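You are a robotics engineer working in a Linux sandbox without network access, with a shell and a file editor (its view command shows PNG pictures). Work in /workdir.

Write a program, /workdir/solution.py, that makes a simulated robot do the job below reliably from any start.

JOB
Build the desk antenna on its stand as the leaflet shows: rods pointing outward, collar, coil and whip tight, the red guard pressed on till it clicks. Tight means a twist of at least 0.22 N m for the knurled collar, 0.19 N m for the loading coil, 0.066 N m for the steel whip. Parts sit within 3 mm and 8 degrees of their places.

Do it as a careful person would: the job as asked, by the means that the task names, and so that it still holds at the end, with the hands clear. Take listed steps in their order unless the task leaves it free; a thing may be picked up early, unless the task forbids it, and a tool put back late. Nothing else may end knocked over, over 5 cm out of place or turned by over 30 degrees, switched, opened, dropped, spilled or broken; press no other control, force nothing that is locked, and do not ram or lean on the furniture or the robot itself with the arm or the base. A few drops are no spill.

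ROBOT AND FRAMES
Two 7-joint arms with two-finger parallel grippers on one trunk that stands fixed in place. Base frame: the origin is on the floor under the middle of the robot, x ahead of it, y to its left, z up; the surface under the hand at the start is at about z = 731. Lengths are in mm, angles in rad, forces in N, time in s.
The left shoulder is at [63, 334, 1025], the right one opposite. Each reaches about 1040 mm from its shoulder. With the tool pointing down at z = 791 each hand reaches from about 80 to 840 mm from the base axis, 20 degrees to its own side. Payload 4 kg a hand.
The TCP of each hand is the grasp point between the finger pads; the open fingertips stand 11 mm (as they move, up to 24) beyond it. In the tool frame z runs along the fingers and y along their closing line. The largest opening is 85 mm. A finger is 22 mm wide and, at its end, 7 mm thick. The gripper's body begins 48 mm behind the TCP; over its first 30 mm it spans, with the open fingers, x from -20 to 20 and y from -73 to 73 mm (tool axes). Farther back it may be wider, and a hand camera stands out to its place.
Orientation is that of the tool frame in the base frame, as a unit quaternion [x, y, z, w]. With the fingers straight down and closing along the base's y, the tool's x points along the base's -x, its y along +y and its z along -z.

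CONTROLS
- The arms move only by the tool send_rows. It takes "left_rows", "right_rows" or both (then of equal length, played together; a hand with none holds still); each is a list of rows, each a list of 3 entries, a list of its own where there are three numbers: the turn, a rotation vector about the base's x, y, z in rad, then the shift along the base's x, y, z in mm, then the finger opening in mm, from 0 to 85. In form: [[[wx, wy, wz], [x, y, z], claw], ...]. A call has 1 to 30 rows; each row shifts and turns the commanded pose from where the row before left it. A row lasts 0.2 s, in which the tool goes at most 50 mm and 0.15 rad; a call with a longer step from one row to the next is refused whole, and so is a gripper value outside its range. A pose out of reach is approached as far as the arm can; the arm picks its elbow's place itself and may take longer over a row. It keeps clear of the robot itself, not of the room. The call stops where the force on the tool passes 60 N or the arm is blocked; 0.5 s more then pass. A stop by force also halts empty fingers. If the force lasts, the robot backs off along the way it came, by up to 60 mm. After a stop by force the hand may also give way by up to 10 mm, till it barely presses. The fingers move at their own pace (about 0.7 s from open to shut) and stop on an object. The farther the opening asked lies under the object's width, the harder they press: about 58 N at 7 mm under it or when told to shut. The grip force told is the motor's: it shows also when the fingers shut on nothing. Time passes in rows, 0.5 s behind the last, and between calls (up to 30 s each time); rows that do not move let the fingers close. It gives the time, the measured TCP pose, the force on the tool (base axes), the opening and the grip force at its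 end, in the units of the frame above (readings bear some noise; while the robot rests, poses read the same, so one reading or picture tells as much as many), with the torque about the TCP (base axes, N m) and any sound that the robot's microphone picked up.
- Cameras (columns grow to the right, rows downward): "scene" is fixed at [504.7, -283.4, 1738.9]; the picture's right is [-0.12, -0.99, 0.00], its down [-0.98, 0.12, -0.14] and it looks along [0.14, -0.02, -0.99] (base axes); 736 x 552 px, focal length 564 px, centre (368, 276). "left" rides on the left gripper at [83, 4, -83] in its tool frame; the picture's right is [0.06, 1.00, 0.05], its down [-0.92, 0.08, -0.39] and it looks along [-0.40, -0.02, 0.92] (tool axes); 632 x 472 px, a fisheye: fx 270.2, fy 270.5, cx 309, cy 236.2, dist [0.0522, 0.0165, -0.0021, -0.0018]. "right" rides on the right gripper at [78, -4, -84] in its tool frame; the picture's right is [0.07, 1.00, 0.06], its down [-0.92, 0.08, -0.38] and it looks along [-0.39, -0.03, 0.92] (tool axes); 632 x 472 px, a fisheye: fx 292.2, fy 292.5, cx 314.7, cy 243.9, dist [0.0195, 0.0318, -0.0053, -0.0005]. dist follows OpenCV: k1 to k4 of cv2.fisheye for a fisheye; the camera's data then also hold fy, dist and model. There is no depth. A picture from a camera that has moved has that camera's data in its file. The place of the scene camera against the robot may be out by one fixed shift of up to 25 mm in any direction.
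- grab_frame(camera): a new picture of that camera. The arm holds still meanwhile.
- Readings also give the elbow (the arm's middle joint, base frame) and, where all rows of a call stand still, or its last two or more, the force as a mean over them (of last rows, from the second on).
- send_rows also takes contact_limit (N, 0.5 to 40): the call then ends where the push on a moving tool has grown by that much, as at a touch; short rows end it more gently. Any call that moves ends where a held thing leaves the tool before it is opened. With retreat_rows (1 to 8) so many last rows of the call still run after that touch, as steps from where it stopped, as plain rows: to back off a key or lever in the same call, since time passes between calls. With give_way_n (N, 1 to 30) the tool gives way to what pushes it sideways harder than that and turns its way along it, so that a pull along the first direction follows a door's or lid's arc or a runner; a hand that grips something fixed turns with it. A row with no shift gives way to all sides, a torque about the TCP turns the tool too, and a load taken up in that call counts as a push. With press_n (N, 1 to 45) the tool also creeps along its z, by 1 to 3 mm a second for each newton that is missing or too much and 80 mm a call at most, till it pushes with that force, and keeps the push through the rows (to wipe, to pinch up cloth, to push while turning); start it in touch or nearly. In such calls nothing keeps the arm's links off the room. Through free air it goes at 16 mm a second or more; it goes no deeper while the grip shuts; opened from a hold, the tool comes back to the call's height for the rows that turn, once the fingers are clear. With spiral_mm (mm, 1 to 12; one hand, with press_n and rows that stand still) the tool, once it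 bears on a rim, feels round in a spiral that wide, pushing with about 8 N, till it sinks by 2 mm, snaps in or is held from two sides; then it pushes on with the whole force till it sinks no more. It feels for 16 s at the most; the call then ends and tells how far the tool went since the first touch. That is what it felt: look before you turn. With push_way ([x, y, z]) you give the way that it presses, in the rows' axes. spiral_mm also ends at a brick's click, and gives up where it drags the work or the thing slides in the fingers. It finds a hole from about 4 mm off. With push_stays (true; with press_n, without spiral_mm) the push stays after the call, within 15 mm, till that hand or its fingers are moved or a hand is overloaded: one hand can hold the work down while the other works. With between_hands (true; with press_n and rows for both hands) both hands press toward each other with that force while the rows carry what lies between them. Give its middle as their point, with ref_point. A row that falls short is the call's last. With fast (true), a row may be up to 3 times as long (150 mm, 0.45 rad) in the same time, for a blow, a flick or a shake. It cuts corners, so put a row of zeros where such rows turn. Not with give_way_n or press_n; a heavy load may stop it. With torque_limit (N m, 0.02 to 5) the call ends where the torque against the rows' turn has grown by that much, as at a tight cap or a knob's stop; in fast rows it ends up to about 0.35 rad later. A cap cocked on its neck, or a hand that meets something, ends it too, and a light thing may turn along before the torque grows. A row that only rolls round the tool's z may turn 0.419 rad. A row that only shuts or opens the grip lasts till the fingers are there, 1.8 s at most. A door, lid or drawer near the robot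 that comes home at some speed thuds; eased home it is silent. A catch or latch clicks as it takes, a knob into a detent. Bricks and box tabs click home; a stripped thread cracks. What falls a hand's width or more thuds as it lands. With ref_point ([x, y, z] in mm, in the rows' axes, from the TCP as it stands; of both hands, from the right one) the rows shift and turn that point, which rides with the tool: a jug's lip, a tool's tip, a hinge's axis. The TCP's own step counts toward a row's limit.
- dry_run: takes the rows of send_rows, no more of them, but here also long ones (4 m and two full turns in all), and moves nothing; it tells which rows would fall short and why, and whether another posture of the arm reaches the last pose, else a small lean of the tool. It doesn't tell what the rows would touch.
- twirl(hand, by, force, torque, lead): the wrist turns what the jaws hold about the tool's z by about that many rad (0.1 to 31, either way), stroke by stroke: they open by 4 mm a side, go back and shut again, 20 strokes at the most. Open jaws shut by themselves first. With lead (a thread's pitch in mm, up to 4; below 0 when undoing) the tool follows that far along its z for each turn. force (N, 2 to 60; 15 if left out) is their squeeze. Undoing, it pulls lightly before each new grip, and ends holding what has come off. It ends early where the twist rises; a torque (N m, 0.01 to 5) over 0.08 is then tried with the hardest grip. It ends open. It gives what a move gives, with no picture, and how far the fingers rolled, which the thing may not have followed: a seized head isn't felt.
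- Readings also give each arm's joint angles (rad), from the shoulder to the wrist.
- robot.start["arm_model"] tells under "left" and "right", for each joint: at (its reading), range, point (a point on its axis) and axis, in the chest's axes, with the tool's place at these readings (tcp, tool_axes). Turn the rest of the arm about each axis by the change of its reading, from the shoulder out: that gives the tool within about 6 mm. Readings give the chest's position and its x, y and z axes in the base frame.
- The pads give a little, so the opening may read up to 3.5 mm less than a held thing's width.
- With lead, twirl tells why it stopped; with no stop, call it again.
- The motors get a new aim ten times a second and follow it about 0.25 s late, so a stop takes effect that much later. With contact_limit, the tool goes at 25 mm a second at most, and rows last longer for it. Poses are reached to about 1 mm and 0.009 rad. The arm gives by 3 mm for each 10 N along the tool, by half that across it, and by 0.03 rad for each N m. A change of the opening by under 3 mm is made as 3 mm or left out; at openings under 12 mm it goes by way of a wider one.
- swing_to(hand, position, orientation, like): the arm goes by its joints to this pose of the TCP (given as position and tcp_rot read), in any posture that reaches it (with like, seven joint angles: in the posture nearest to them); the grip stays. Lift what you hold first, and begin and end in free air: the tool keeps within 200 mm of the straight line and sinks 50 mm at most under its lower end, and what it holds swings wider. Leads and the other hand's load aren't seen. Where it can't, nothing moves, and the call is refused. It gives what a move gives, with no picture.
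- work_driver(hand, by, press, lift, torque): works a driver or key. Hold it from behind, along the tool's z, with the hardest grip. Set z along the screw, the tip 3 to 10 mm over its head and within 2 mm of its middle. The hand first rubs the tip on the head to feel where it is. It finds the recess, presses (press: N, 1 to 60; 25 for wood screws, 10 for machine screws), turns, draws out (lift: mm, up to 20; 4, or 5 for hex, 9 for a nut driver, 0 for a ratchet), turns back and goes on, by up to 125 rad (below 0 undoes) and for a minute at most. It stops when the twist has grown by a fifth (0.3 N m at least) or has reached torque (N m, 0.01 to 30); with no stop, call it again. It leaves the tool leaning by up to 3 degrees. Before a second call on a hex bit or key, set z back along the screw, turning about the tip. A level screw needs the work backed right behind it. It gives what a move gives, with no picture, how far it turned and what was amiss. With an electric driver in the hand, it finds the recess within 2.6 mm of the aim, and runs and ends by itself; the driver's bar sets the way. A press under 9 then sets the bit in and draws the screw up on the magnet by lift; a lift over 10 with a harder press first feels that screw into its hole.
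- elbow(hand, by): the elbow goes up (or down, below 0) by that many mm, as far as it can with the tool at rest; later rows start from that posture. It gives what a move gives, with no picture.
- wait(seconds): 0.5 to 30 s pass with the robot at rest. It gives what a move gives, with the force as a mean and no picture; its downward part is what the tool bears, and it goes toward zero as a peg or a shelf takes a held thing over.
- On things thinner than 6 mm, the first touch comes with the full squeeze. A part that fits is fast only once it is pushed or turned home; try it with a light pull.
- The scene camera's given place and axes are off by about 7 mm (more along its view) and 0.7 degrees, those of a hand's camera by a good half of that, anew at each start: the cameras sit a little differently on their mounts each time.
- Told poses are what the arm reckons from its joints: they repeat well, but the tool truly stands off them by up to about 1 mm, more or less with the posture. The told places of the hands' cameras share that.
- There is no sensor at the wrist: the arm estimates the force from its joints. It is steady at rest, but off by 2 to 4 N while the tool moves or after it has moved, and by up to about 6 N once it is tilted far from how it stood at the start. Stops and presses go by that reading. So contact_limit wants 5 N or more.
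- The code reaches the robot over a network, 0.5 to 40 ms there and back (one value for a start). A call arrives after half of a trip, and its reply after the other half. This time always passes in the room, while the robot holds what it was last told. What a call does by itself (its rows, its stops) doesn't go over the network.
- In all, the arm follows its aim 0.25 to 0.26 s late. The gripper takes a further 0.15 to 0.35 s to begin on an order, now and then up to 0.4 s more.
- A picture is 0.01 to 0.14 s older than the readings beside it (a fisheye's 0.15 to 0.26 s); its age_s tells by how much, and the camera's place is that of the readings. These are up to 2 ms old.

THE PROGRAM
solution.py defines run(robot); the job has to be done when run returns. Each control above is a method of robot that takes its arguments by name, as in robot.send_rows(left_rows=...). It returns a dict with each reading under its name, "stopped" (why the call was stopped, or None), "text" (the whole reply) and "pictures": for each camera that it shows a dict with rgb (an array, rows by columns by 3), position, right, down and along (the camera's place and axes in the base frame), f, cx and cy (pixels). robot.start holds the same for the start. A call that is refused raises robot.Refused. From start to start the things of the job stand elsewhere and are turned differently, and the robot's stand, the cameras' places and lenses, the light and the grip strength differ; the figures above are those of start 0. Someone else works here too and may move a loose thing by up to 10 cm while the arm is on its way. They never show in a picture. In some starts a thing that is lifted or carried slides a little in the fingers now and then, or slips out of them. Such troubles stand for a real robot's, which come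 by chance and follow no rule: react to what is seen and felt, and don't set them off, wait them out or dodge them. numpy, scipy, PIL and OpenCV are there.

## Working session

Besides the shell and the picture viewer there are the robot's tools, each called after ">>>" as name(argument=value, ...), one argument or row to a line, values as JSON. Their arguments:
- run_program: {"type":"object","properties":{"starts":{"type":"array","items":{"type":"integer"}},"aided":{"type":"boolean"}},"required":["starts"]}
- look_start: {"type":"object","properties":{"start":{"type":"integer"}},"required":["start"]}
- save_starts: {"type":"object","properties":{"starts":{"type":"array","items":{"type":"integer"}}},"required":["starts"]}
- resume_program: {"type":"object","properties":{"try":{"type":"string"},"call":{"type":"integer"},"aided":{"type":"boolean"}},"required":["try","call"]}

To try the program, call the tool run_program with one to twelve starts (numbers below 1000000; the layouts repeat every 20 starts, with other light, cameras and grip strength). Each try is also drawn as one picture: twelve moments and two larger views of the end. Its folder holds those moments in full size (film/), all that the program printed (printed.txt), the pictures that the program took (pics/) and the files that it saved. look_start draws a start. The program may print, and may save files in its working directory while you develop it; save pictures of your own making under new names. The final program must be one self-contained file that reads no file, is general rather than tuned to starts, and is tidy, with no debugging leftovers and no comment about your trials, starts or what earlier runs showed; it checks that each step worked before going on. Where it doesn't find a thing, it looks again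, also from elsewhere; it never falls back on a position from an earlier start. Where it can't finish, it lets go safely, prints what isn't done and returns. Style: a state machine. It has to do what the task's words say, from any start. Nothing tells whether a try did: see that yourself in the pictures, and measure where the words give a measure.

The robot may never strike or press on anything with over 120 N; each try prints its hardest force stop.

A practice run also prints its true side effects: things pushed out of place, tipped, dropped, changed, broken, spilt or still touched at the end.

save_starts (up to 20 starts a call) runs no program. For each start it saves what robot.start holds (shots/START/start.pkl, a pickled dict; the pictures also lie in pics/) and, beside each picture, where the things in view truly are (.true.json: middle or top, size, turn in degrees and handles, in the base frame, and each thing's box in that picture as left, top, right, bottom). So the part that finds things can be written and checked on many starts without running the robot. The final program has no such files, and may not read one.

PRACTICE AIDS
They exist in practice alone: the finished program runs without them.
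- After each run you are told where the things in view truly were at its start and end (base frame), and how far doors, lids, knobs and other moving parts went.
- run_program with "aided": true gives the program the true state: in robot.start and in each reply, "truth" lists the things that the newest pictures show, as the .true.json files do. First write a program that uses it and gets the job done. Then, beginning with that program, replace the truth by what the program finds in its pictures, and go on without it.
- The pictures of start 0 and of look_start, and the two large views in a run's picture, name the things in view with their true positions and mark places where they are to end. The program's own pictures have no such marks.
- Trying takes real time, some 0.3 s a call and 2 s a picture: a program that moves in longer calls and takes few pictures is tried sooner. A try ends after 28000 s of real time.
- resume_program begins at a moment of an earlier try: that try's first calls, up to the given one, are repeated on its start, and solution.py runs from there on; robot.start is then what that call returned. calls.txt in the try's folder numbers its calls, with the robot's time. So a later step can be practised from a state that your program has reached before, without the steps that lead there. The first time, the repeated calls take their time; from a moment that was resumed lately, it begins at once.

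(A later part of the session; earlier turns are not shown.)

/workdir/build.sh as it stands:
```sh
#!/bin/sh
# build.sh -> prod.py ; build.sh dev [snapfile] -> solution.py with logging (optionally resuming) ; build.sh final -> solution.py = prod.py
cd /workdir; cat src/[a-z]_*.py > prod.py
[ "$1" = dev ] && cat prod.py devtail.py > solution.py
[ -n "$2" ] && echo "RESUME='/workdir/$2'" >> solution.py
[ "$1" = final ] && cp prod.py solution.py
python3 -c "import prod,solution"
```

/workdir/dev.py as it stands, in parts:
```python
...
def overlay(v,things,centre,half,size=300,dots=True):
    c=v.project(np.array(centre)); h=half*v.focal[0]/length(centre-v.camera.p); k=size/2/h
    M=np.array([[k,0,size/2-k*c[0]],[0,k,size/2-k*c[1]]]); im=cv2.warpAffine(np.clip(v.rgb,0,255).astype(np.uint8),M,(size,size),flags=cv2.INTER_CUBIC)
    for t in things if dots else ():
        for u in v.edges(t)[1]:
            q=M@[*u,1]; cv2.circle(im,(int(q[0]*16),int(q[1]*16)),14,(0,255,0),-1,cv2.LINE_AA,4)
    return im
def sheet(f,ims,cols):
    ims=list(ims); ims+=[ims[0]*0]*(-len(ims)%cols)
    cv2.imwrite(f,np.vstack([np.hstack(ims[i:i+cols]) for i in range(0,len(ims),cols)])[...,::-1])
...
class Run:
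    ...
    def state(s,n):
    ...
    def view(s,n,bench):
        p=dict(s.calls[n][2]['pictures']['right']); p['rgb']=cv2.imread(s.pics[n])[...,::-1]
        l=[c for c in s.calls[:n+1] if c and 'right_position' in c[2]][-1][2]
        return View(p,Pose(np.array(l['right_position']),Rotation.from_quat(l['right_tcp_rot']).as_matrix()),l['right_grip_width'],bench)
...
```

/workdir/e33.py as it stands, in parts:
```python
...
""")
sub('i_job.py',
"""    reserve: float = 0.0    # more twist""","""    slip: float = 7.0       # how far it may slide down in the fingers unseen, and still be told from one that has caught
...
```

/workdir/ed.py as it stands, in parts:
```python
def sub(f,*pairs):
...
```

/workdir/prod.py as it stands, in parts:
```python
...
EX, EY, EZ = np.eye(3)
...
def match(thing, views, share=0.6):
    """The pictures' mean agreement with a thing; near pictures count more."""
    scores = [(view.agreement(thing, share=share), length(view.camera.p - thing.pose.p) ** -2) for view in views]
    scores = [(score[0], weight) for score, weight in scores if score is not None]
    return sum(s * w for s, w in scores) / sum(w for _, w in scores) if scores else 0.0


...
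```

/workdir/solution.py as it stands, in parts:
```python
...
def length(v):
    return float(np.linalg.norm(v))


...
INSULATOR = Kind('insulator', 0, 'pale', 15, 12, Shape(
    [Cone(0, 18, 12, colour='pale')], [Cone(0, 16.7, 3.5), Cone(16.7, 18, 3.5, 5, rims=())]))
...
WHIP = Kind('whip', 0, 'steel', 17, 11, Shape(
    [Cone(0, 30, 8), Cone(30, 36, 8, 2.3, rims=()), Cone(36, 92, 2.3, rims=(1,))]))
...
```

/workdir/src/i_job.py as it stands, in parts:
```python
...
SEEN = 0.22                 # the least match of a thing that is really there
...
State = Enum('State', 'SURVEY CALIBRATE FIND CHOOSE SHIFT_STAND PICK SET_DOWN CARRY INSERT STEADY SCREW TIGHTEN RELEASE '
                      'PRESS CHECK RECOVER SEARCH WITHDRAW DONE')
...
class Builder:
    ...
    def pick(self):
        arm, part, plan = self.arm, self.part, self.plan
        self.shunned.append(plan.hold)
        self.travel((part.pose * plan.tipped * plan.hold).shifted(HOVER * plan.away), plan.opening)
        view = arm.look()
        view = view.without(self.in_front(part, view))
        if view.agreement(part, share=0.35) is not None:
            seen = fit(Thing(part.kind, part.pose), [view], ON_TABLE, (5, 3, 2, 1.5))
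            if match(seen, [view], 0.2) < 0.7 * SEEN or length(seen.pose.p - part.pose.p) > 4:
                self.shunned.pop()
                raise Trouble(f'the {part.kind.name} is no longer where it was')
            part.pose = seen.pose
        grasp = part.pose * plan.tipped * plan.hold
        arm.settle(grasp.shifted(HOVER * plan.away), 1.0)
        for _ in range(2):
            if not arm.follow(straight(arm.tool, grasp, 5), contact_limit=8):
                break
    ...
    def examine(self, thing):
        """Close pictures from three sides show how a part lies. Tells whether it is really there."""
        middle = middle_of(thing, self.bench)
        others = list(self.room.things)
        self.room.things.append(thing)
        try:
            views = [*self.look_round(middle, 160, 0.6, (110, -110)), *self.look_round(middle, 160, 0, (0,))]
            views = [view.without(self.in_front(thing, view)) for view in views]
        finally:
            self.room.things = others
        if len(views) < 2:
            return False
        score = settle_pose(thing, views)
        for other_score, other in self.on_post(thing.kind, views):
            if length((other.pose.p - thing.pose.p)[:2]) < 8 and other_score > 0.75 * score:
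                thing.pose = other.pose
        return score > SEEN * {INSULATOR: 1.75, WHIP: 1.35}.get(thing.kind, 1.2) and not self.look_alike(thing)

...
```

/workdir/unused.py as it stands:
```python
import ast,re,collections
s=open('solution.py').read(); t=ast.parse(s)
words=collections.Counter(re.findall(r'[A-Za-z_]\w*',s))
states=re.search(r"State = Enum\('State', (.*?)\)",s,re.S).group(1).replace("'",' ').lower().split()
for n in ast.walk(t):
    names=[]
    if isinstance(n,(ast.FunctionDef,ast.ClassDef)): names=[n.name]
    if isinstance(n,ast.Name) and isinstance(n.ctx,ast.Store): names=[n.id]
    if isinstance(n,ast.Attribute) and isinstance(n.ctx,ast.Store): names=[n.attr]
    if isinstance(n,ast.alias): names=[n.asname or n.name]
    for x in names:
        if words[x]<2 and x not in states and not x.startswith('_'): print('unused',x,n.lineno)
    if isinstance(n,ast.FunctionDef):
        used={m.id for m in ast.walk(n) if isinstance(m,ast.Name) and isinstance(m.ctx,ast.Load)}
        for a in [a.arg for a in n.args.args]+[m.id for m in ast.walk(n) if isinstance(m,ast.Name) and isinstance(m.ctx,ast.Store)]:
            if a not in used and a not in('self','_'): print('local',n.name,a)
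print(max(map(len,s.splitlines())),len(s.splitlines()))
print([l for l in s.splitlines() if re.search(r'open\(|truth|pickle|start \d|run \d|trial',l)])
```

>>> run_program(
  starts=[140,153,157,158,101,103,107,109,110,112],
  aided=true,
)

```text
start 140: the program ran to its end; ended at 1707 s after 1137 calls; force stops 0; side effects: none; picture: runs/035_start140/film.png
truly, at the start (base frame, mm): antenna stand middle [607.0, -20.0, 817.0], turned 160.0 degrees; copper sleeve middle [654.0, -210.0, 759.0], turned 145.0 degrees; cross hub middle [564.0, -226.0, 741.0], turned -71.0 degrees; radial rod middle [721.0, -549.0, 746.0], turned 38.0 degrees; radial rod middle [801.0, -219.0, 745.0], turned 40.0 degrees; radial rod middle [568.0, -477.0, 745.0], turned -113.0 degrees; radial rod middle [840.0, -332.0, 745.0], turned -11.0 degrees; clamp disc middle [585.0, -338.0, 739.0], turned -58.0 degrees; insulator middle [680.0, -300.0, 741.0], turned -42.0 degrees; knurled collar middle [593.0, -138.0, 739.0], turned 111.0 degrees; loading coil middle [800.0, -422.0, 745.0], turned 120.0 degrees; steel whip middle [850.0, -550.0, 786.0], turned 113.0 degrees; tip guard middle [499.0, -486.0, 739.0], turned 145.0 degrees; training pack middle [647.0, 110.0, 773.0], turned -73.0 degrees; power supply middle [565.0, 244.0, 748.0], turned -55.0 degrees; training pack middle [690.0, 123.0, 773.0], turned -73.0 degrees
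truly, at the end (base frame, mm): antenna stand middle [606.0, -17.0, 817.0], turned 159.0 degrees; copper sleeve middle [607.0, -16.0, 782.0], turned 169.0 degrees; cross hub middle [606.0, -17.0, 821.0], turned 158.0 degrees; radial rod middle [633.0, 49.0, 830.0], turned 68.0 degrees; radial rod middle [581.0, -82.0, 830.0], turned -112.0 degrees; radial rod middle [672.0, -44.0, 830.0], turned -22.0 degrees; radial rod middle [541.0, 10.0, 830.0], turned 158.0 degrees; clamp disc middle [607.0, -17.0, 851.0], turned 25.0 degrees; insulator middle [606.0, -18.0, 883.0], turned -167.0 degrees; knurled collar middle [606.0, -17.0, 866.0], turned -141.0 degrees; loading coil middle [606.0, -17.0, 919.0], turned 80.0 degrees; steel whip middle [606.0, -17.0, 987.0], turned 30.0 degrees; tip guard middle [606.0, -17.0, 1034.0], turned -94.0 degrees; radial holder middle [745.0, -501.0, 741.0], turned -75.0 degrees; power supply middle [565.0, 244.0, 748.0], turned -55.0 degrees; capacitor middle [676.0, 260.0, 750.0], turned -46.0 degrees
The antenna is built.

start 153: the program ran to its end; ended at 1496 s after 990 calls; force stops 0; side effects: none; picture: runs/035_start153/film.png
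truly, at the start (base frame, mm): antenna stand middle [482.0, -269.0, 815.0], turned 68.0 degrees; copper sleeve middle [626.0, -388.0, 762.0], turned 159.0 degrees; cross hub middle [687.0, -527.0, 746.0], turned -47.0 degrees; radial rod middle [466.0, -545.0, 750.0], turned 163.0 degrees; radial rod middle [507.0, -460.0, 750.0], turned 96.0 degrees; radial rod middle [497.0, -620.0, 750.0], turned -7.0 degrees; radial rod middle [520.0, -781.0, 750.0], turned 75.0 degrees; clamp disc middle [706.0, -456.0, 744.0], turned 76.0 degrees; insulator middle [623.0, -220.0, 746.0], turned 39.0 degrees; knurled collar middle [629.0, -159.0, 744.0], turned -158.0 degrees; loading coil middle [761.0, -328.0, 750.0], turned -84.0 degrees; steel whip middle [658.0, -748.0, 787.0], turned -124.0 degrees; tip guard middle [315.0, -497.0, 744.0], turned -65.0 degrees; training pack middle [636.0, -29.0, 780.0], turned -116.0 degrees; training pack middle [677.0, -49.0, 780.0], turned -116.0 degrees; power supply middle [614.0, 121.0, 754.0], turned -84.0 degrees
truly, at the end (base frame, mm): antenna stand middle [481.0, -268.0, 815.0], turned 68.0 degrees; copper sleeve middle [481.0, -269.0, 783.0], turned 17.0 degrees; cross hub middle [481.0, -268.0, 819.0], turned 156.0 degrees; radial rod middle [423.0, -241.0, 827.0], turned 156.0 degrees; radial rod middle [540.0, -295.0, 827.0], turned -25.0 degrees; radial rod middle [508.0, -210.0, 827.0], turned 66.0 degrees; radial rod middle [455.0, -326.0, 826.0], turned -114.0 degrees; clamp disc middle [482.0, -269.0, 846.0], turned 80.0 degrees; insulator middle [481.0, -269.0, 874.0], turned -78.0 degrees; knurled collar middle [481.0, -268.0, 859.0], turned -37.0 degrees; loading coil middle [481.0, -268.0, 908.0], turned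 -42.0 degrees; steel whip middle [481.0, -268.0, 969.0], turned -168.0 degrees; tip guard middle [481.0, -269.0, 1012.0], turned -122.0 degrees; radial holder middle [626.0, -632.0, 747.0], turned -156.0 degrees
The antenna is built.

start 157: the program ran to its end; ended at 1822 s after 1196 calls; force stops 0; side effects: none; picture: runs/035_start157/film.png
truly, at the start (base frame, mm): antenna stand middle [667.0, -349.0, 822.0], turned 146.0 degrees; copper sleeve middle [530.0, -193.0, 768.0], turned 116.0 degrees; cross hub middle [529.0, -350.0, 752.0], turned -88.0 degrees; radial rod middle [336.0, -323.0, 755.0], turned 160.0 degrees; radial rod middle [436.0, -401.0, 755.0], turned -77.0 degrees; radial rod middle [575.0, -496.0, 748.0], turned 108.0 degrees; radial rod middle [336.0, -625.0, 755.0], turned -132.0 degrees; clamp disc middle [505.0, -112.0, 750.0], turned -38.0 degrees; insulator middle [663.0, -117.0, 752.0], turned -66.0 degrees; knurled collar middle [794.0, -132.0, 750.0], turned 62.0 degrees; loading coil middle [715.0, -198.0, 755.0], turned -177.0 degrees; steel whip middle [594.0, -650.0, 794.0], turned -129.0 degrees; tip guard middle [697.0, -580.0, 750.0], turned 51.0 degrees; training pack middle [587.0, -33.0, 788.0], turned -32.0 degrees; training pack middle [613.0, 8.0, 788.0], turned -32.0 degrees; training pack middle [639.0, 50.0, 788.0], turned -32.0 degrees
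truly, at the end (base frame, mm): antenna stand middle [664.0, -344.0, 822.0], turned 148.0 degrees; copper sleeve middle [664.0, -345.0, 790.0], turned 24.0 degrees; cross hub middle [663.0, -344.0, 826.0], turned 57.0 degrees; radial rod middle [718.0, -380.0, 834.0], turned -33.0 degrees; radial rod middle [698.0, -290.0, 834.0], turned 57.0 degrees; radial rod middle [608.0, -309.0, 834.0], turned 147.0 degrees; radial rod middle [627.0, -399.0, 834.0], turned -123.0 degrees; clamp disc middle [663.0, -344.0, 853.0], turned -115.0 degrees; insulator middle [663.0, -344.0, 882.0], turned 153.0 degrees; knurled collar middle [664.0, -344.0, 867.0], turned -156.0 degrees; loading coil middle [664.0, -344.0, 916.0], turned 114.0 degrees; steel whip middle [664.0, -344.0, 979.0], turned 167.0 degrees; tip guard middle [664.0, -344.0, 1023.0], turned 117.0 degrees; radial holder middle [530.0, -589.0, 752.0], turned -159.0 degrees; whip holder middle [594.0, -650.0, 752.0], turned -95.0 degrees; power supply middle [467.0, 222.0, 759.0], turned -63.0 degrees
The antenna is built.

start 158: the program ran to its end; ended at 1614 s after 1105 calls; force stops 0; side effects: none; picture: runs/035_start158/film.png
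truly, at the start (base frame, mm): antenna stand middle [733.0, -341.0, 828.0], turned -115.0 degrees; copper sleeve middle [443.0, -452.0, 772.0], turned 43.0 degrees; cross hub middle [455.0, -361.0, 754.0], turned 156.0 degrees; radial rod middle [528.0, -705.0, 758.0], turned 179.0 degrees; radial rod middle [577.0, -448.0, 758.0], turned 42.0 degrees; radial rod middle [731.0, -558.0, 758.0], turned 176.0 degrees; radial rod middle [554.0, -563.0, 759.0], turned 51.0 degrees; clamp disc middle [781.0, -189.0, 752.0], turned 141.0 degrees; insulator middle [571.0, -354.0, 754.0], turned -87.0 degrees; knurled collar middle [652.0, -596.0, 752.0], turned 145.0 degrees; loading coil middle [503.0, -65.0, 758.0], turned -154.0 degrees; steel whip middle [728.0, -656.0, 799.0], turned -121.0 degrees; tip guard middle [592.0, -246.0, 752.0], turned -99.0 degrees; radial holder middle [550.0, -578.0, 754.0], turned -56.0 degrees; training pack middle [646.0, -9.0, 791.0], turned -121.0 degrees; training pack middle [688.0, -34.0, 791.0], turned -121.0 degrees
truly, at the end (base frame, mm): antenna stand middle [730.0, -335.0, 828.0], turned -115.0 degrees; copper sleeve middle [731.0, -335.0, 794.0], turned 93.0 degrees; cross hub middle [730.0, -335.0, 833.0], turned -26.0 degrees; radial rod middle [668.0, -304.0, 841.0], turned 153.0 degrees; radial rod middle [699.0, -398.0, 841.0], turned -116.0 degrees; radial rod middle [760.0, -273.0, 841.0], turned 64.0 degrees; radial rod middle [792.0, -365.0, 841.0], turned -26.0 degrees; clamp disc middle [730.0, -335.0, 862.0], turned -157.0 degrees; insulator middle [729.0, -335.0, 893.0], turned -176.0 degrees; knurled collar middle [730.0, -335.0, 876.0], turned -130.0 degrees; loading coil middle [730.0, -335.0, 929.0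], turned -48.0 degrees; steel whip middle [730.0, -335.0, 995.0], turned 41.0 degrees; tip guard middle [730.0, -335.0, 1041.0], turned 139.0 degrees; radial holder middle [550.0, -578.0, 754.0], turned -56.0 degrees; whip holder middle [728.0, -657.0, 754.0], turned -123.0 degrees; leaflet middle [911.0, -555.0, 871.0], turned -99.0 degrees
The antenna is built.

start 101: the program ran to its end; ended at 1386 s after 909 calls; force stops 0; side effects: none; picture: runs/035_start101/film.png
truly, at the start (base frame, mm): antenna stand middle [686.0, -423.0, 828.0], turned 10.0 degrees; copper sleeve middle [545.0, -357.0, 769.0], turned -114.0 degrees; cross hub middle [454.0, -204.0, 751.0], turned 26.0 degrees; radial rod middle [577.0, -766.0, 755.0], turned -81.0 degrees; radial rod middle [411.0, -673.0, 756.0], turned 24.0 degrees; radial rod middle [474.0, -885.0, 755.0], turned -117.0 degrees; radial rod middle [597.0, -560.0, 755.0], turned 115.0 degrees; clamp disc middle [690.0, -851.0, 749.0], turned -104.0 degrees; insulator middle [808.0, -226.0, 751.0], turned -4.0 degrees; knurled collar middle [640.0, -236.0, 749.0], turned 142.0 degrees; loading coil middle [557.0, -189.0, 755.0], turned 160.0 degrees; steel whip middle [678.0, -731.0, 797.0], turned -169.0 degrees; tip guard middle [447.0, -395.0, 749.0], turned -149.0 degrees; training pack middle [590.0, -13.0, 781.0], turned -119.0 degrees; training pack middle [628.0, -34.0, 781.0], turned -119.0 degrees; training pack middle [665.0, -54.0, 781.0], turned -119.0 degrees
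truly, at the end (base frame, mm): antenna stand middle [684.0, -419.0, 828.0], turned 8.0 degrees; copper sleeve middle [684.0, -420.0, 793.0], turned 103.0 degrees; cross hub middle [684.0, -419.0, 833.0], turned -172.0 degrees; radial rod middle [694.0, -491.0, 841.0], turned -83.0 degrees; radial rod middle [675.0, -348.0, 841.0], turned 98.0 degrees; radial rod middle [756.0, -410.0, 841.0], turned 7.0 degrees; radial rod middle [613.0, -429.0, 841.0], turned -172.0 degrees; clamp disc middle [684.0, -420.0, 863.0], turned -7.0 degrees; insulator middle [684.0, -419.0, 895.0], turned -30.0 degrees; knurled collar middle [684.0, -419.0, 878.0], turned 155.0 degrees; loading coil middle [684.0, -419.0, 932.0], turned 98.0 degrees; steel whip middle [684.0, -419.0, 1001.0], turned 117.0 degrees; tip guard middle [683.0, -419.0, 1049.0], turned -127.0 degrees; radial holder middle [489.0, -652.0, 751.0], turned -146.0 degrees; whip holder middle [678.0, -732.0, 751.0], turned -101.0 degrees
The antenna is built.

start 103: the program ran to its end; ended at 1691 s after 1123 calls; force stops 0; side effects: none; picture: runs/035_start103/film.png
truly, at the start (base frame, mm): antenna stand middle [658.0, -255.0, 820.0], turned -179.0 degrees; copper sleeve middle [690.0, -416.0, 768.0], turned -163.0 degrees; cross hub middle [446.0, -309.0, 752.0], turned 127.0 degrees; radial rod middle [510.0, -130.0, 756.0], turned -176.0 degrees; radial rod middle [747.0, -631.0, 756.0], turned 160.0 degrees; radial rod middle [591.0, -643.0, 756.0], turned -73.0 degrees; radial rod middle [799.0, -368.0, 756.0], turned 8.0 degrees; clamp disc middle [368.0, -67.0, 750.0], turned 147.0 degrees; insulator middle [737.0, 71.0, 752.0], turned 84.0 degrees; knurled collar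 middle [685.0, -2.0, 750.0], turned 169.0 degrees; loading coil middle [777.0, -152.0, 756.0], turned -171.0 degrees; steel whip middle [768.0, -568.0, 793.0], turned -152.0 degrees; tip guard middle [506.0, -244.0, 750.0], turned 168.0 degrees; training pack middle [556.0, 120.0, 786.0], turned -72.0 degrees; training pack middle [600.0, 134.0, 786.0], turned -72.0 degrees; training pack middle [643.0, 148.0, 786.0], turned -72.0 degrees
truly, at the end (base frame, mm): antenna stand middle [656.0, -253.0, 820.0], turned -179.0 degrees; copper sleeve middle [657.0, -253.0, 789.0], turned -147.0 degrees; cross hub middle [657.0, -253.0, 824.0], turned -179.0 degrees; radial rod middle [593.0, -254.0, 832.0], turned -179.0 degrees; radial rod middle [721.0, -253.0, 832.0], turned 0.0 degrees; radial rod middle [657.0, -317.0, 832.0], turned -90.0 degrees; radial rod middle [657.0, -189.0, 832.0], turned 90.0 degrees; clamp disc middle [657.0, -253.0, 851.0], turned -23.0 degrees; insulator middle [657.0, -253.0, 880.0], turned -53.0 degrees; knurled collar middle [656.0, -253.0, 864.0], turned -148.0 degrees; loading coil middle [656.0, -253.0, 913.0], turned -151.0 degrees; steel whip middle [656.0, -253.0, 973.0], turned 45.0 degrees; tip guard middle [656.0, -253.0, 1017.0], turned -65.0 degrees; radial holder middle [595.0, -478.0, 752.0], turned 85.0 degrees; power supply middle [461.0, 247.0, 760.0], turned -89.0 degrees; circuit card middle [695.0, 431.0, 769.0], turned -78.0 degrees
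The antenna is built.

start 107: the program ran to its end; ended at 1589 s after 1066 calls; force stops 0; side effects: none; picture: runs/035_start107/film.png
truly, at the start (base frame, mm): antenna stand middle [734.0, -236.0, 820.0], turned -104.0 degrees; copper sleeve middle [714.0, -86.0, 769.0], turned 165.0 degrees; cross hub middle [819.0, -83.0, 753.0], turned -13.0 degrees; radial rod middle [592.0, -143.0, 757.0], turned 6.0 degrees; radial rod middle [596.0, -232.0, 757.0], turned -147.0 degrees; radial rod middle [513.0, -545.0, 757.0], turned -176.0 degrees; radial rod middle [700.0, -512.0, 757.0], turned -70.0 degrees; clamp disc middle [566.0, -338.0, 751.0], turned 36.0 degrees; insulator middle [786.0, -340.0, 753.0], turned 133.0 degrees; knurled collar middle [555.0, -104.0, 751.0], turned -44.0 degrees; loading coil middle [490.0, -80.0, 757.0], turned -85.0 degrees; steel whip middle [790.0, -542.0, 794.0], turned 62.0 degrees; tip guard middle [388.0, -359.0, 751.0], turned 13.0 degrees; radial holder middle [635.0, -496.0, 754.0], turned -67.0 degrees; training pack middle [651.0, 56.0, 787.0], turned -42.0 degrees; training pack middle [681.0, 89.0, 787.0], turned -42.0 degrees
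truly, at the end (base frame, mm): antenna stand middle [732.0, -234.0, 820.0], turned -106.0 degrees; copper sleeve middle [732.0, -233.0, 790.0], turned -92.0 degrees; cross hub middle [732.0, -233.0, 825.0], turned 72.0 degrees; radial rod middle [792.0, -253.0, 832.0], turned -19.0 degrees; radial rod middle [753.0, -174.0, 832.0], turned 71.0 degrees; radial rod middle [712.0, -293.0, 832.0], turned -108.0 degrees; radial rod middle [673.0, -213.0, 832.0], turned 161.0 degrees; clamp disc middle [732.0, -233.0, 851.0], turned 130.0 degrees; insulator middle [733.0, -233.0, 879.0], turned 159.0 degrees; knurled collar middle [732.0, -234.0, 864.0], turned 73.0 degrees; loading coil middle [732.0, -234.0, 911.0], turned 105.0 degrees; steel whip middle [512.0, -344.0, 788.0], turned -38.0 degrees; tip guard middle [388.0, -359.0, 751.0], turned 13.0 degrees; radial holder middle [634.0, -496.0, 754.0], turned -68.0 degrees; power supply middle [534.0, 299.0, 761.0], turned -51.0 degrees; whip holder middle [790.0, -542.0, 753.0], turned -58.0 degrees
Stopped: the whip was not found. Not done: whip, guard

start 109: the program ran to its end; ended at 1452 s after 938 calls; force stops 0; side effects: none; picture: runs/035_start109/film.png
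truly, at the start (base frame, mm): antenna stand middle [463.0, -426.0, 814.0], turned -161.0 degrees; copper sleeve middle [629.0, -102.0, 762.0], turned -27.0 degrees; cross hub middle [479.0, -183.0, 746.0], turned 53.0 degrees; radial rod middle [335.0, -585.0, 749.0], turned -146.0 degrees; radial rod middle [673.0, -302.0, 749.0], turned 5.0 degrees; radial rod middle [696.0, -709.0, 749.0], turned -63.0 degrees; radial rod middle [453.0, -582.0, 749.0], turned -84.0 degrees; clamp disc middle [601.0, -544.0, 744.0], turned -56.0 degrees; insulator middle [631.0, -373.0, 746.0], turned 112.0 degrees; knurled collar middle [674.0, -171.0, 744.0], turned -179.0 degrees; loading coil middle [701.0, -522.0, 749.0], turned 93.0 degrees; steel whip middle [596.0, -676.0, 787.0], turned 74.0 degrees; tip guard middle [598.0, -243.0, 744.0], turned -90.0 degrees; radial holder middle [524.0, -653.0, 746.0], turned -107.0 degrees; power supply middle [596.0, 102.0, 753.0], turned -124.0 degrees; whip holder middle [596.0, -676.0, 746.0], turned -92.0 degrees
truly, at the end (base frame, mm): antenna stand middle [463.0, -423.0, 814.0], turned -159.0 degrees; copper sleeve middle [463.0, -423.0, 783.0], turned 143.0 degrees; cross hub middle [463.0, -423.0, 818.0], turned 20.0 degrees; radial rod middle [403.0, -445.0, 826.0], turned -160.0 degrees; radial rod middle [441.0, -363.0, 826.0], turned 110.0 degrees; radial rod middle [486.0, -483.0, 826.0], turned -70.0 degrees; radial rod middle [524.0, -401.0, 826.0], turned 20.0 degrees; clamp disc middle [463.0, -423.0, 845.0], turned 8.0 degrees; insulator middle [463.0, -423.0, 874.0], turned 172.0 degrees; knurled collar middle [463.0, -423.0, 858.0], turned 158.0 degrees; loading coil middle [463.0, -423.0, 907.0],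 turned 158.0 degrees; steel whip middle [462.0, -423.0, 968.0], turned 30.0 degrees; tip guard middle [462.0, -423.0, 1011.0], turned -118.0 degrees; radial holder middle [524.0, -653.0, 746.0], turned -107.0 degrees; whip holder middle [596.0, -676.0, 746.0], turned -92.0 degrees
The antenna is built.

start 110: the program ran to its end; ended at 1489 s after 954 calls; force stops 0; side effects: none; picture: runs/035_start110/film.png
truly, at the start (base frame, mm): antenna stand middle [464.0, -380.0, 817.0], turned 147.0 degrees; copper sleeve middle [428.0, -472.0, 763.0], turned -37.0 degrees; cross hub middle [581.0, -433.0, 746.0], turned -23.0 degrees; radial rod middle [683.0, -310.0, 750.0], turned -109.0 degrees; radial rod middle [628.0, -548.0, 750.0], turned -20.0 degrees; radial rod middle [711.0, -425.0, 750.0], turned 136.0 degrees; radial rod middle [515.0, -725.0, 750.0], turned -167.0 degrees; clamp disc middle [440.0, -37.0, 744.0], turned 148.0 degrees; insulator middle [501.0, -211.0, 746.0], turned -37.0 degrees; knurled collar middle [543.0, -195.0, 744.0], turned 121.0 degrees; loading coil middle [687.0, -196.0, 750.0], turned -54.0 degrees; steel whip middle [601.0, -654.0, 789.0], turned -133.0 degrees; tip guard middle [586.0, -360.0, 744.0], turned 124.0 degrees; radial holder middle [483.0, -607.0, 746.0], turned -91.0 degrees; whip holder middle [601.0, -654.0, 746.0], turned -103.0 degrees; training pack middle [624.0, 5.0, 783.0], turned -54.0 degrees
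truly, at the end (base frame, mm): antenna stand middle [463.0, -377.0, 817.0], turned 148.0 degrees; copper sleeve middle [463.0, -378.0, 785.0], turned -8.0 degrees; cross hub middle [463.0, -377.0, 821.0], turned 56.0 degrees; radial rod middle [518.0, -415.0, 829.0], turned -34.0 degrees; radial rod middle [426.0, -432.0, 829.0], turned -124.0 degrees; radial rod middle [501.0, -322.0, 829.0], turned 56.0 degrees; radial rod middle [409.0, -340.0, 829.0], turned 146.0 degrees; clamp disc middle [464.0, -377.0, 849.0], turned 68.0 degrees; insulator middle [463.0, -378.0, 879.0], turned -15.0 degrees; knurled collar middle [463.0, -377.0, 863.0], turned 42.0 degrees; loading coil middle [463.0, -377.0, 913.0], turned 61.0 degrees; steel whip middle [463.0, -378.0, 976.0], turned -107.0 degrees; tip guard middle [463.0, -378.0, 1021.0], turned -76.0 degrees; radial holder middle [483.0, -607.0, 746.0], turned -91.0 degrees; whip holder middle [601.0, -654.0, 746.0], turned -103.0 degrees; cooling fan middle [601.0, 228.0, 757.0], turned -117.0 degrees
The antenna is built.

start 112: the program ran to its end; ended at 1388 s after 848 calls; force stops 0; side effects: none; picture: runs/035_start112/film.png
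truly, at the start (base frame, mm): antenna stand middle [602.0, -389.0, 814.0], turned -84.0 degrees; copper sleeve middle [470.0, -255.0, 760.0], turned -74.0 degrees; cross hub middle [731.0, -177.0, 744.0], turned 16.0 degrees; radial rod middle [767.0, -402.0, 748.0], turned 59.0 degrees; radial rod middle [515.0, -575.0, 748.0], turned 103.0 degrees; radial rod middle [386.0, -352.0, 748.0], turned 117.0 degrees; radial rod middle [588.0, -749.0, 748.0], turned -113.0 degrees; clamp disc middle [511.0, -141.0, 742.0], turned -61.0 degrees; insulator middle [551.0, -249.0, 744.0], turned 166.0 degrees; knurled collar middle [746.0, -115.0, 742.0], turned -161.0 degrees; loading coil middle [701.0, -622.0, 748.0], turned -80.0 degrees; steel whip middle [752.0, -598.0, 786.0], turned 118.0 degrees; tip guard middle [680.0, -126.0, 742.0], turned -69.0 degrees; radial holder middle [544.0, -584.0, 744.0], turned -49.0 degrees; training pack middle [646.0, 86.0, 778.0], turned -141.0 degrees; training pack middle [675.0, 50.0, 778.0], turned -141.0 degrees
truly, at the end (base frame, mm): antenna stand middle [600.0, -387.0, 814.0], turned -86.0 degrees; copper sleeve middle [600.0, -387.0, 782.0], turned -55.0 degrees; cross hub middle [600.0, -387.0, 818.0], turned 5.0 degrees; radial rod middle [665.0, -382.0, 826.0], turned 5.0 degrees; radial rod middle [534.0, -393.0, 826.0], turned -175.0 degrees; radial rod middle [594.0, -322.0, 826.0], turned 95.0 degrees; radial rod middle [605.0, -453.0, 826.0], turned -85.0 degrees; clamp disc middle [599.0, -387.0, 846.0], turned -102.0 degrees; insulator middle [600.0, -387.0, 875.0], turned -166.0 degrees; knurled collar middle [600.0, -387.0, 859.0], turned -101.0 degrees; loading coil middle [600.0, -387.0, 909.0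], turned -134.0 degrees; steel whip middle [600.0, -387.0, 971.0], turned 21.0 degrees; tip guard middle [600.0, -386.0, 1015.0], turned -128.0 degrees; radial holder middle [544.0, -584.0, 744.0], turned -49.0 degrees; power supply middle [514.0, 159.0, 752.0], turned -137.0 degrees
The antenna is built.
```

```bash
cd /workdir; cat lg.sh; N=16 ./lg.sh runs/035* | cut -c1-170; grep -n -E "^(> |= (choose|examine|settle_pose|search|lower)|!|[a-z]+, )|match (look|pick)" runs/035_start107/log.txt | sed -n '/whip/,$p' | cut -c1-200 | head -70
```

```text
#!/bin/sh
# short digest of runs
for d in "$@"; do echo "== $d $(grep -c 'in place$' $d/log.txt) placed; $(grep '^>' $d/log.txt | tail -1)"; grep -v -e '^  #' -e '^[>=]' -e 'in place$' -e '   match' -e '^! SLID' $d/log.txt | cut -c1-150 | uniq -c | sed 's/^ *1 //' | tail -${N:-14}; done
== runs/035_start101 12 placed; > withdraw guard call 907 cpu 87 wall 2108
! INJECTED SNAG sleeve call 76
sleeve, insert: test
! INJECTED SNAG collar call 293
collar, insert: test
collar: twisted with 0.59 +- 0.07 N m
coil: twisted with 0.48 +- 0.08 N m
! INJECTED SNAG whip call 620
whip, insert: test
whip: twisted with 0.16 +- 0.03 N m
The antenna is built.
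== runs/035_start103 12 placed; > withdraw guard call 1121 cpu 106 wall 2322
! INJECTED SNAG sleeve call 160
sleeve, insert: test
! INJECTED SNAG hub call 232
hub, insert: test
! INJECTED SNAG disc call 407
disc, insert: test
! INJECTED SNAG collar call 477
collar, insert: test
collar: twisted with 0.87 +- 0.11 N m
coil: twisted with 0.63 +- 0.08 N m
! INJECTED SNAG whip call 909
whip, insert: test
whip: twisted with 0.46 +- 0.11 N m
! INJECTED SNAG guard call 1057
guard, insert: test
The antenna is built.
== runs/035_start107 10 placed; > withdraw whip call 1064 cpu 145 wall 2133
! INJECTED SNAG sleeve call 91
sleeve, insert: test
! INJECTED SNAG hub call 161
hub, insert: test
! INJECTED SNAG rod call 242
rod, insert: test
disc, carry: the part slipped out of the fingers
collar: twisted with 0.69 +- 0.08 N m
! UNFLIP left 630 [1.639, -0.408, 1.47, 1.511, 0.44, 1.41, -0.314]
! -> [-0.206, 0.019, 0.017, 1.766, -0.421, 0.447, 0.515]
coil: twisted with 0.71 +- 0.11 N m
! UNFLIP left 842 [0.881, 0.346, 1.684, 1.518, 2.616, -1.471, -2.536]
! -> [-0.141, 0.014, 0.086, 1.778, -0.445, 0.436, 0.536]
whip, carry: the part slipped out of the fingers
      2 whip, pick: the whip is no longer where it was
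Stopped: the whip was not found. Not done: whip, guard
== runs/035_start109 12 placed; > withdraw guard call 936 cpu 98 wall 2025
! INJECTED SNAG rod call 183
rod, insert: test
! INJECTED SNAG disc call 282
disc, insert: test
collar: twisted with 0.61 +- 0.07 N m
! INJECTED SNAG insulator call 524
insulator, insert: test
coil: twisted with 0.56 +- 0.08 N m
whip: twisted with 0.61 +- 0.11 N m
! INJECTED SNAG guard call 876
guard, insert: test
The antenna is built.
== runs/035_start110 12 placed; > withdraw guard call 951 cpu 114 wall 2062
sleeve, choose: the coil is no longer where it was
! INJECTED SNAG hub call 114
hub, insert: test
! INJECTED SNAG rod call 210
rod, insert: test
! INJECTED SNAG disc call 314
disc, insert: test
collar: twisted with 0.80 +- 0.11 N m
! INJECTED SNAG insulator call 573
insulator, insert: test
coil: twisted with 0.60 +- 0.08 N m
whip: twisted with 0.40 +- 0.08 N m
! INJECTED SNAG guard call 893
guard, insert: test
The antenna is built.
== runs/035_start112 12 placed; > withdraw guard call 845 cpu 108 wall 1843
! INJECTED SNAG hub call 100
hub, insert: test
rod, pick: the rod is no longer where it was
! INJECTED SNAG rod call 267
rod, insert: test
collar: twisted with 0.80 +- 0.11 N m
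! INJECTED SNAG insulator call 494
insulator, insert: test
coil: twisted with 0.85 +- 0.11 N m
! INJECTED SNAG whip call 695
whip, insert: test
whip: twisted with 0.60 +- 0.11 N m
The antenna is built.
== runs/035_start140 12 placed; > withdraw guard call 1135 cpu 122 wall 2454
sleeve, choose: the coil is no longer where it was
! INJECTED SNAG rod call 139
rod, insert: test
! INJECTED SNAG disc call 301
disc, insert: test
collar: twisted with 0.60 +- 0.07 N m
! INJECTED SNAG insulator call 536
insulator, insert: test
coil, set_down: the part slipped out of the fingers
coil: twisted with 0.53 +- 0.08 N m
! INJECTED SNAG whip call 835
whip, insert: test
whip: twisted with 0.22 +- 0.04 N m
! INJECTED SNAG guard call 1055
guard, insert: test
The antenna is built.
== runs/035_start153 12 placed; > withdraw guard call 988 cpu 100 wall 2126
! INJECTED SNAG hub call 92
hub, insert: test
! INJECTED SNAG rod call 159
rod, insert: test
! INJECTED SNAG disc call 285
disc, insert: test
collar: twisted with 0.68 +- 0.08 N m
coil: twisted with 0.45 +- 0.07 N m
! INJECTED SNAG whip call 729
whip, insert: test
whip: twisted with 0.27 +- 0.06 N m
! INJECTED SNAG guard call 918
guard, insert: test
The antenna is built.
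== runs/035_start157 12 placed; > withdraw guard call 1194 cpu 136 wall 2436
hub, insert: test
rod, pick: the rod is no longer where it was
! INJECTED SNAG rod call 296
rod, insert: test
! INJECTED SNAG rod call 381
rod, insert: test
collar: twisted with 0.74 +- 0.11 N m
! INJECTED SNAG coil call 736
coil, insert: test
coil: twisted with 0.75 +- 0.11 N m
! INJECTED SNAG whip call 913
whip, insert: test
whip: twisted with 0.34 +- 0.08 N m
! INJECTED SNAG guard call 1131
guard, insert: test
The antenna is built.
== runs/035_start158 12 placed; > withdraw guard call 1103 cpu 100 wall 2278
! INJECTED SNAG collar call 265
collar, insert: test
collar: twisted with 0.34 +- 0.04 N m
! UNFLIP right 544 [0.016, 0.538, 0.005, 1.232, 2.222, -1.653, -1.267]
! -> [0.396, 0.003, 0.637, 1.782, 2.676, -0.459, -2.58]
! UNFLIP right 558 [0.803, 0.52, 0.764, 0.962, 2.611, -1.738, -1.787]
! -> [-0.126, 0.017, 0.105, 1.77, -0.445, 0.45, 0.536]
coil, carry: the part slipped out of the fingers
! INJECTED SNAG coil call 622
coil, insert: test
coil: twisted with 0.62 +- 0.08 N m
whip, pick: the part slipped out of the fingers
! INJECTED SNAG whip call 915
whip, insert: test
whip: twisted with 0.34 +- 0.08 N m
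The antenna is built.
1114:> choose whip call 847 cpu 117 wall 1916
1115:= choose whip [ 790.  -541.3  750.8] mount=True cost 9.0 lean 30>30 open+16
1116:> pick whip call 847 cpu 118 wall 1916
1120:   match pick whip 0.58
1137:> carry whip call 860 cpu 118 wall 1928
1140:! SLID whip call 862 [ -74.9  -63.8 -206.7] t80
1142:whip, carry: the part slipped out of the fingers
1143:> recover whip call 863 cpu 118 wall 1931
1146:> search whip call 865 cpu 118 wall 1933
1159:= settle_pose whip 0.41 [ 697.1 -471.7  751.6] [ 9.8 -0.   1.8]
1160:= examine True
1161:= search [ 697.1 -471.7  751.6] up [ 9.8 -0.   1.8] whip[0.1 0.2 0.3] y-47 t80
1162:> choose whip call 882 cpu 120 wall 1949
1163:= choose whip [ 697.1 -471.7  751.6] mount=False cost 10.2 lean 33>50 open+16
1164:> pick whip call 882 cpu 120 wall 1949
1168:   match pick whip 0.36
1179:> set_down whip call 892 cpu 120 wall 1958
1188:= lower above -0.9 [ 511.5 -343.9  744.3]
1191:> choose whip call 902 cpu 121 wall 1968
1192:= choose whip [ 511.5 -343.9  745.2] mount=True cost 1.8 lean 30>30 open+16
1193:> pick whip call 902 cpu 121 wall 1968
1196:   match pick whip 0.15
1197:whip, pick: the whip is no longer where it was
1198:> recover whip call 905 cpu 121 wall 1970
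1201:> search whip call 907 cpu 121 wall 1971
1208:   match look_alike whip 0.0
1216:= settle_pose whip 0.3 [ 512.2 -345.   745.4] [ 0.1 -0.1 10. ]
1217:   match look_alike whip 0.0
1218:= examine True
1219:= search [ 512.2 -345.   745.4] up [ 0.1 -0.1 10. ] whip[-0.4 -0.8  0.3] y-38 t0
1220:> choose whip call 925 cpu 123 wall 1990
1221:= choose whip [ 512.2 -345.   745.4] mount=True cost 2.0 lean 30>30 open+16
1222:> pick whip call 925 cpu 123 wall 1990
1226:   match pick whip 0.15
1227:whip, pick: the whip is no longer where it was
1228:> recover whip call 929 cpu 123 wall 1993
1231:> search whip call 931 cpu 123 wall 1994
1238:   match look_alike whip 0.0
1246:= settle_pose whip 0.26 [ 511.6 -343.1  745.2] [ 0. -0. 10.]
1247:= examine False
1268:= settle_pose whip 0.0 [ 732.6 -229.9  844. ] [ 9.7 -0.  -2.4]
1269:= examine False
1276:   match look_alike whip 0.09
1284:= settle_pose whip 0.21 [ 277.6 -425.4  779.9] [10. -0. -0.]
1285:= examine False
1292:   match look_alike whip 0.24
1293:   match look_alike whip 0.24
1300:   match look_alike whip 0.14
1303:   match look_alike whip 0.17
1304:   match look_alike whip 0.18
1317:= settle_pose whip 0.0 [ 731.9 -251.9  819.6] [10.   0.  -0.7]
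1318:= examine False
1325:   match look_alike whip 0.07
1333:= settle_pose whip 0.08 [270.8 122.6 830.2] [10. -0. -0.]
1334:= examine False
1339:   match look_alike whip 0.28
1340:   match look_alike whip 0.16
1341:> recover whip call 1062 cpu 145 wall 2132
1344:> withdraw whip call 1064 cpu 145 wall 2133
```

```bash
cd /workdir && ./build.sh final && cat > t88.py <<'E'
from dev import *
r=Run('035_start107'); B=r.state(925); w=B.part; ims=[]
for k in [k for k in sorted(r.pics) if 902<k<952]:
    v=r.view(k,B.bench); im=overlay(v,[],w.pose(40*EZ),55,230); cv2.putText(im,f'{k} {match(w,[v],0.2):.2f}',(3,14),0,0.5,(255,255,0),1); ims.append(im)
sheet('v/o.png',ims,6)
E
python3 t88.py; cat runs/02[89]*/log.txt runs/03[015]*/log.txt | grep "match pick" | awk '{print $3,$4}' | sort -k1,1 -k2,2n | awk '{if($1!=p){printf "\n%s:",$1;c=0}; if(c++<12) printf " %s",$2; p=$1}'; echo; cat runs/02[4-9]*/log.txt runs/03[015]*/log.txt | grep -A2 "= settle_pose whip" | grep -E "settle|examine" | paste - - | awk '{print $4,$NF}' | sort -n | tr '\n' ';'
```

```text
coil: 0.0 0.0 0.0 0.02 0.02 0.03 0.07 0.1 0.22 0.28 0.28 0.28
collar: 0.0 0.03 0.12 0.36 0.43 0.44 0.44 0.45 0.45 0.47 0.48 0.48
disc: 0.0 0.14 0.31 0.31 0.32 0.34 0.36 0.37 0.37 0.38 0.4 0.4
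guard: 0.0 0.51 0.51 0.51 0.53 0.54 0.54 0.56 0.56 0.56 0.56 0.57
hub: 0.0 0.01 0.15 0.43 0.44 0.45 0.49 0.5 0.5 0.51 0.51 0.51
insulator: 0.0 0.0 0.01 0.22 0.28 0.29 0.4 0.46 0.46 0.47 0.47 0.53
rod: 0.0 0.0 0.0 0.0 0.0 0.0 0.01 0.09 0.11 0.28 0.31 0.35
sleeve: 0.0 0.0 0.07 0.39 0.41 0.42 0.45 0.49 0.51 0.52 0.54 0.55
whip: 0.15 0.15 0.26 0.28 0.28 0.29 0.32 0.33 0.35 0.36 0.37 0.39
0.0 False;0.0 False;0.0 False;0.0 False;0.02 False;0.06 False;0.08 False;0.09 False;0.12 False;0.12 False;0.12 False;0.13 False;0.14 False;0.14 False;0.14 False;0.14 False;0.15 False;0.15 False;0.17 False;0.18 False;0.19 False;0.19 False;0.2 False;0.21 False;0.21 False;0.22 False;0.25 False;0.25 True;0.26 False;0.27 True;0.29 False;0.3 True;0.33 True;0.34 False;0.34 True;0.35 True;0.35 True;0.36 True;0.36 True;0.36 True;0.37 True;0.39 True;0.39 True;0.4 True;0.41 True;0.41 True;0.41 True;0.41 True;0.42 True;0.42 True;0.42 True;0.43 True;0.44 True;0.45 True;0.45 True;0.45 True;0.45 True;0.45 True;0.46 True;0.5 True;0.5 True;0.5 True;0.51 True;0.51 True;0.51 True;0.52 True;0.53 True;0.55 True;0.55 True;0.55 True;0.6 True;
```

View /workdir/v/o.png

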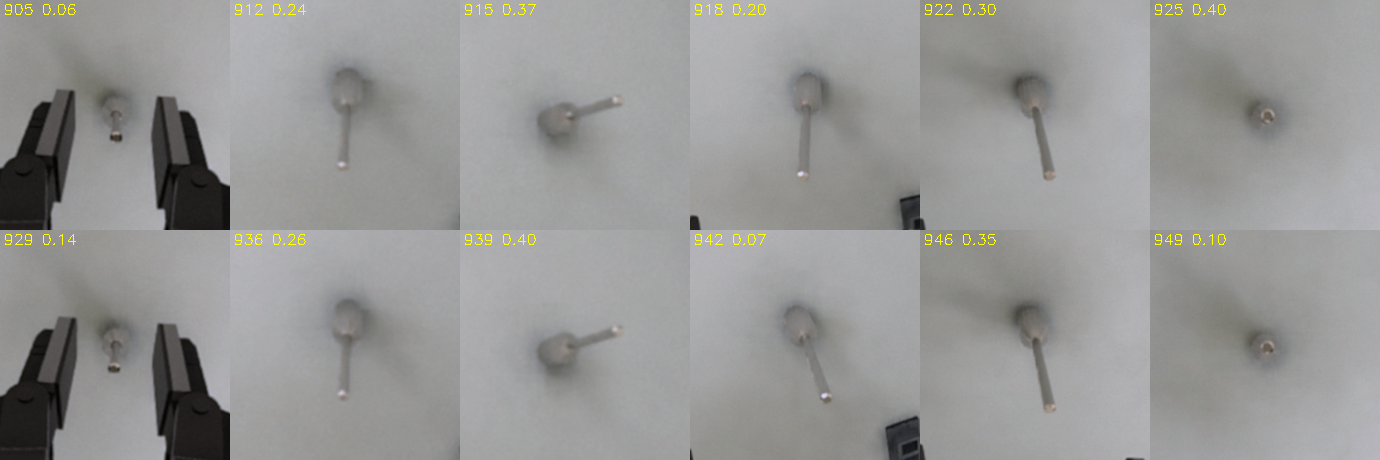

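```bash
cd /workdir && cat > e34.py <<'E'
from ed import sub
sub('i_job.py',
"""            if match(seen, [view], 0.2) < 0.7 * SEEN or""",
"""            faint = part.kind is WHIP or self.failed is State.PICK
            if match(seen, [view], 0.2) < (0.35 if faint else 0.7) * SEEN or""",
"""        return score > SEEN * {INSULATOR""",
"""        if length(thing.pose.p - self.part.pose.p) < 4:      # less is asked where the part was expected
            return score > 0.8 * SEEN
        return score > SEEN * {INSULATOR""")
E
python3 e34.py && ./build.sh final && python3 unused.py; cp -r src src_036; grep -c "development" solution.py; tail -12 solution.py
```

```text
local outlines eye
local outlines step
136 2440
[]
0
                                      hand(bearing(away - SHOULDER)))), OPEN)
        return State.DONE


def run(robot):
    builder = Builder(robot)
    try:
        builder.run()
        print('The antenna is built.')
    except FAILURES as reason:
        builder.give_up()
        print(f'Stopped: {reason}. Not done:', ', '.join(step.kind.name for step in STEPS[len(builder.mounted):]))
```

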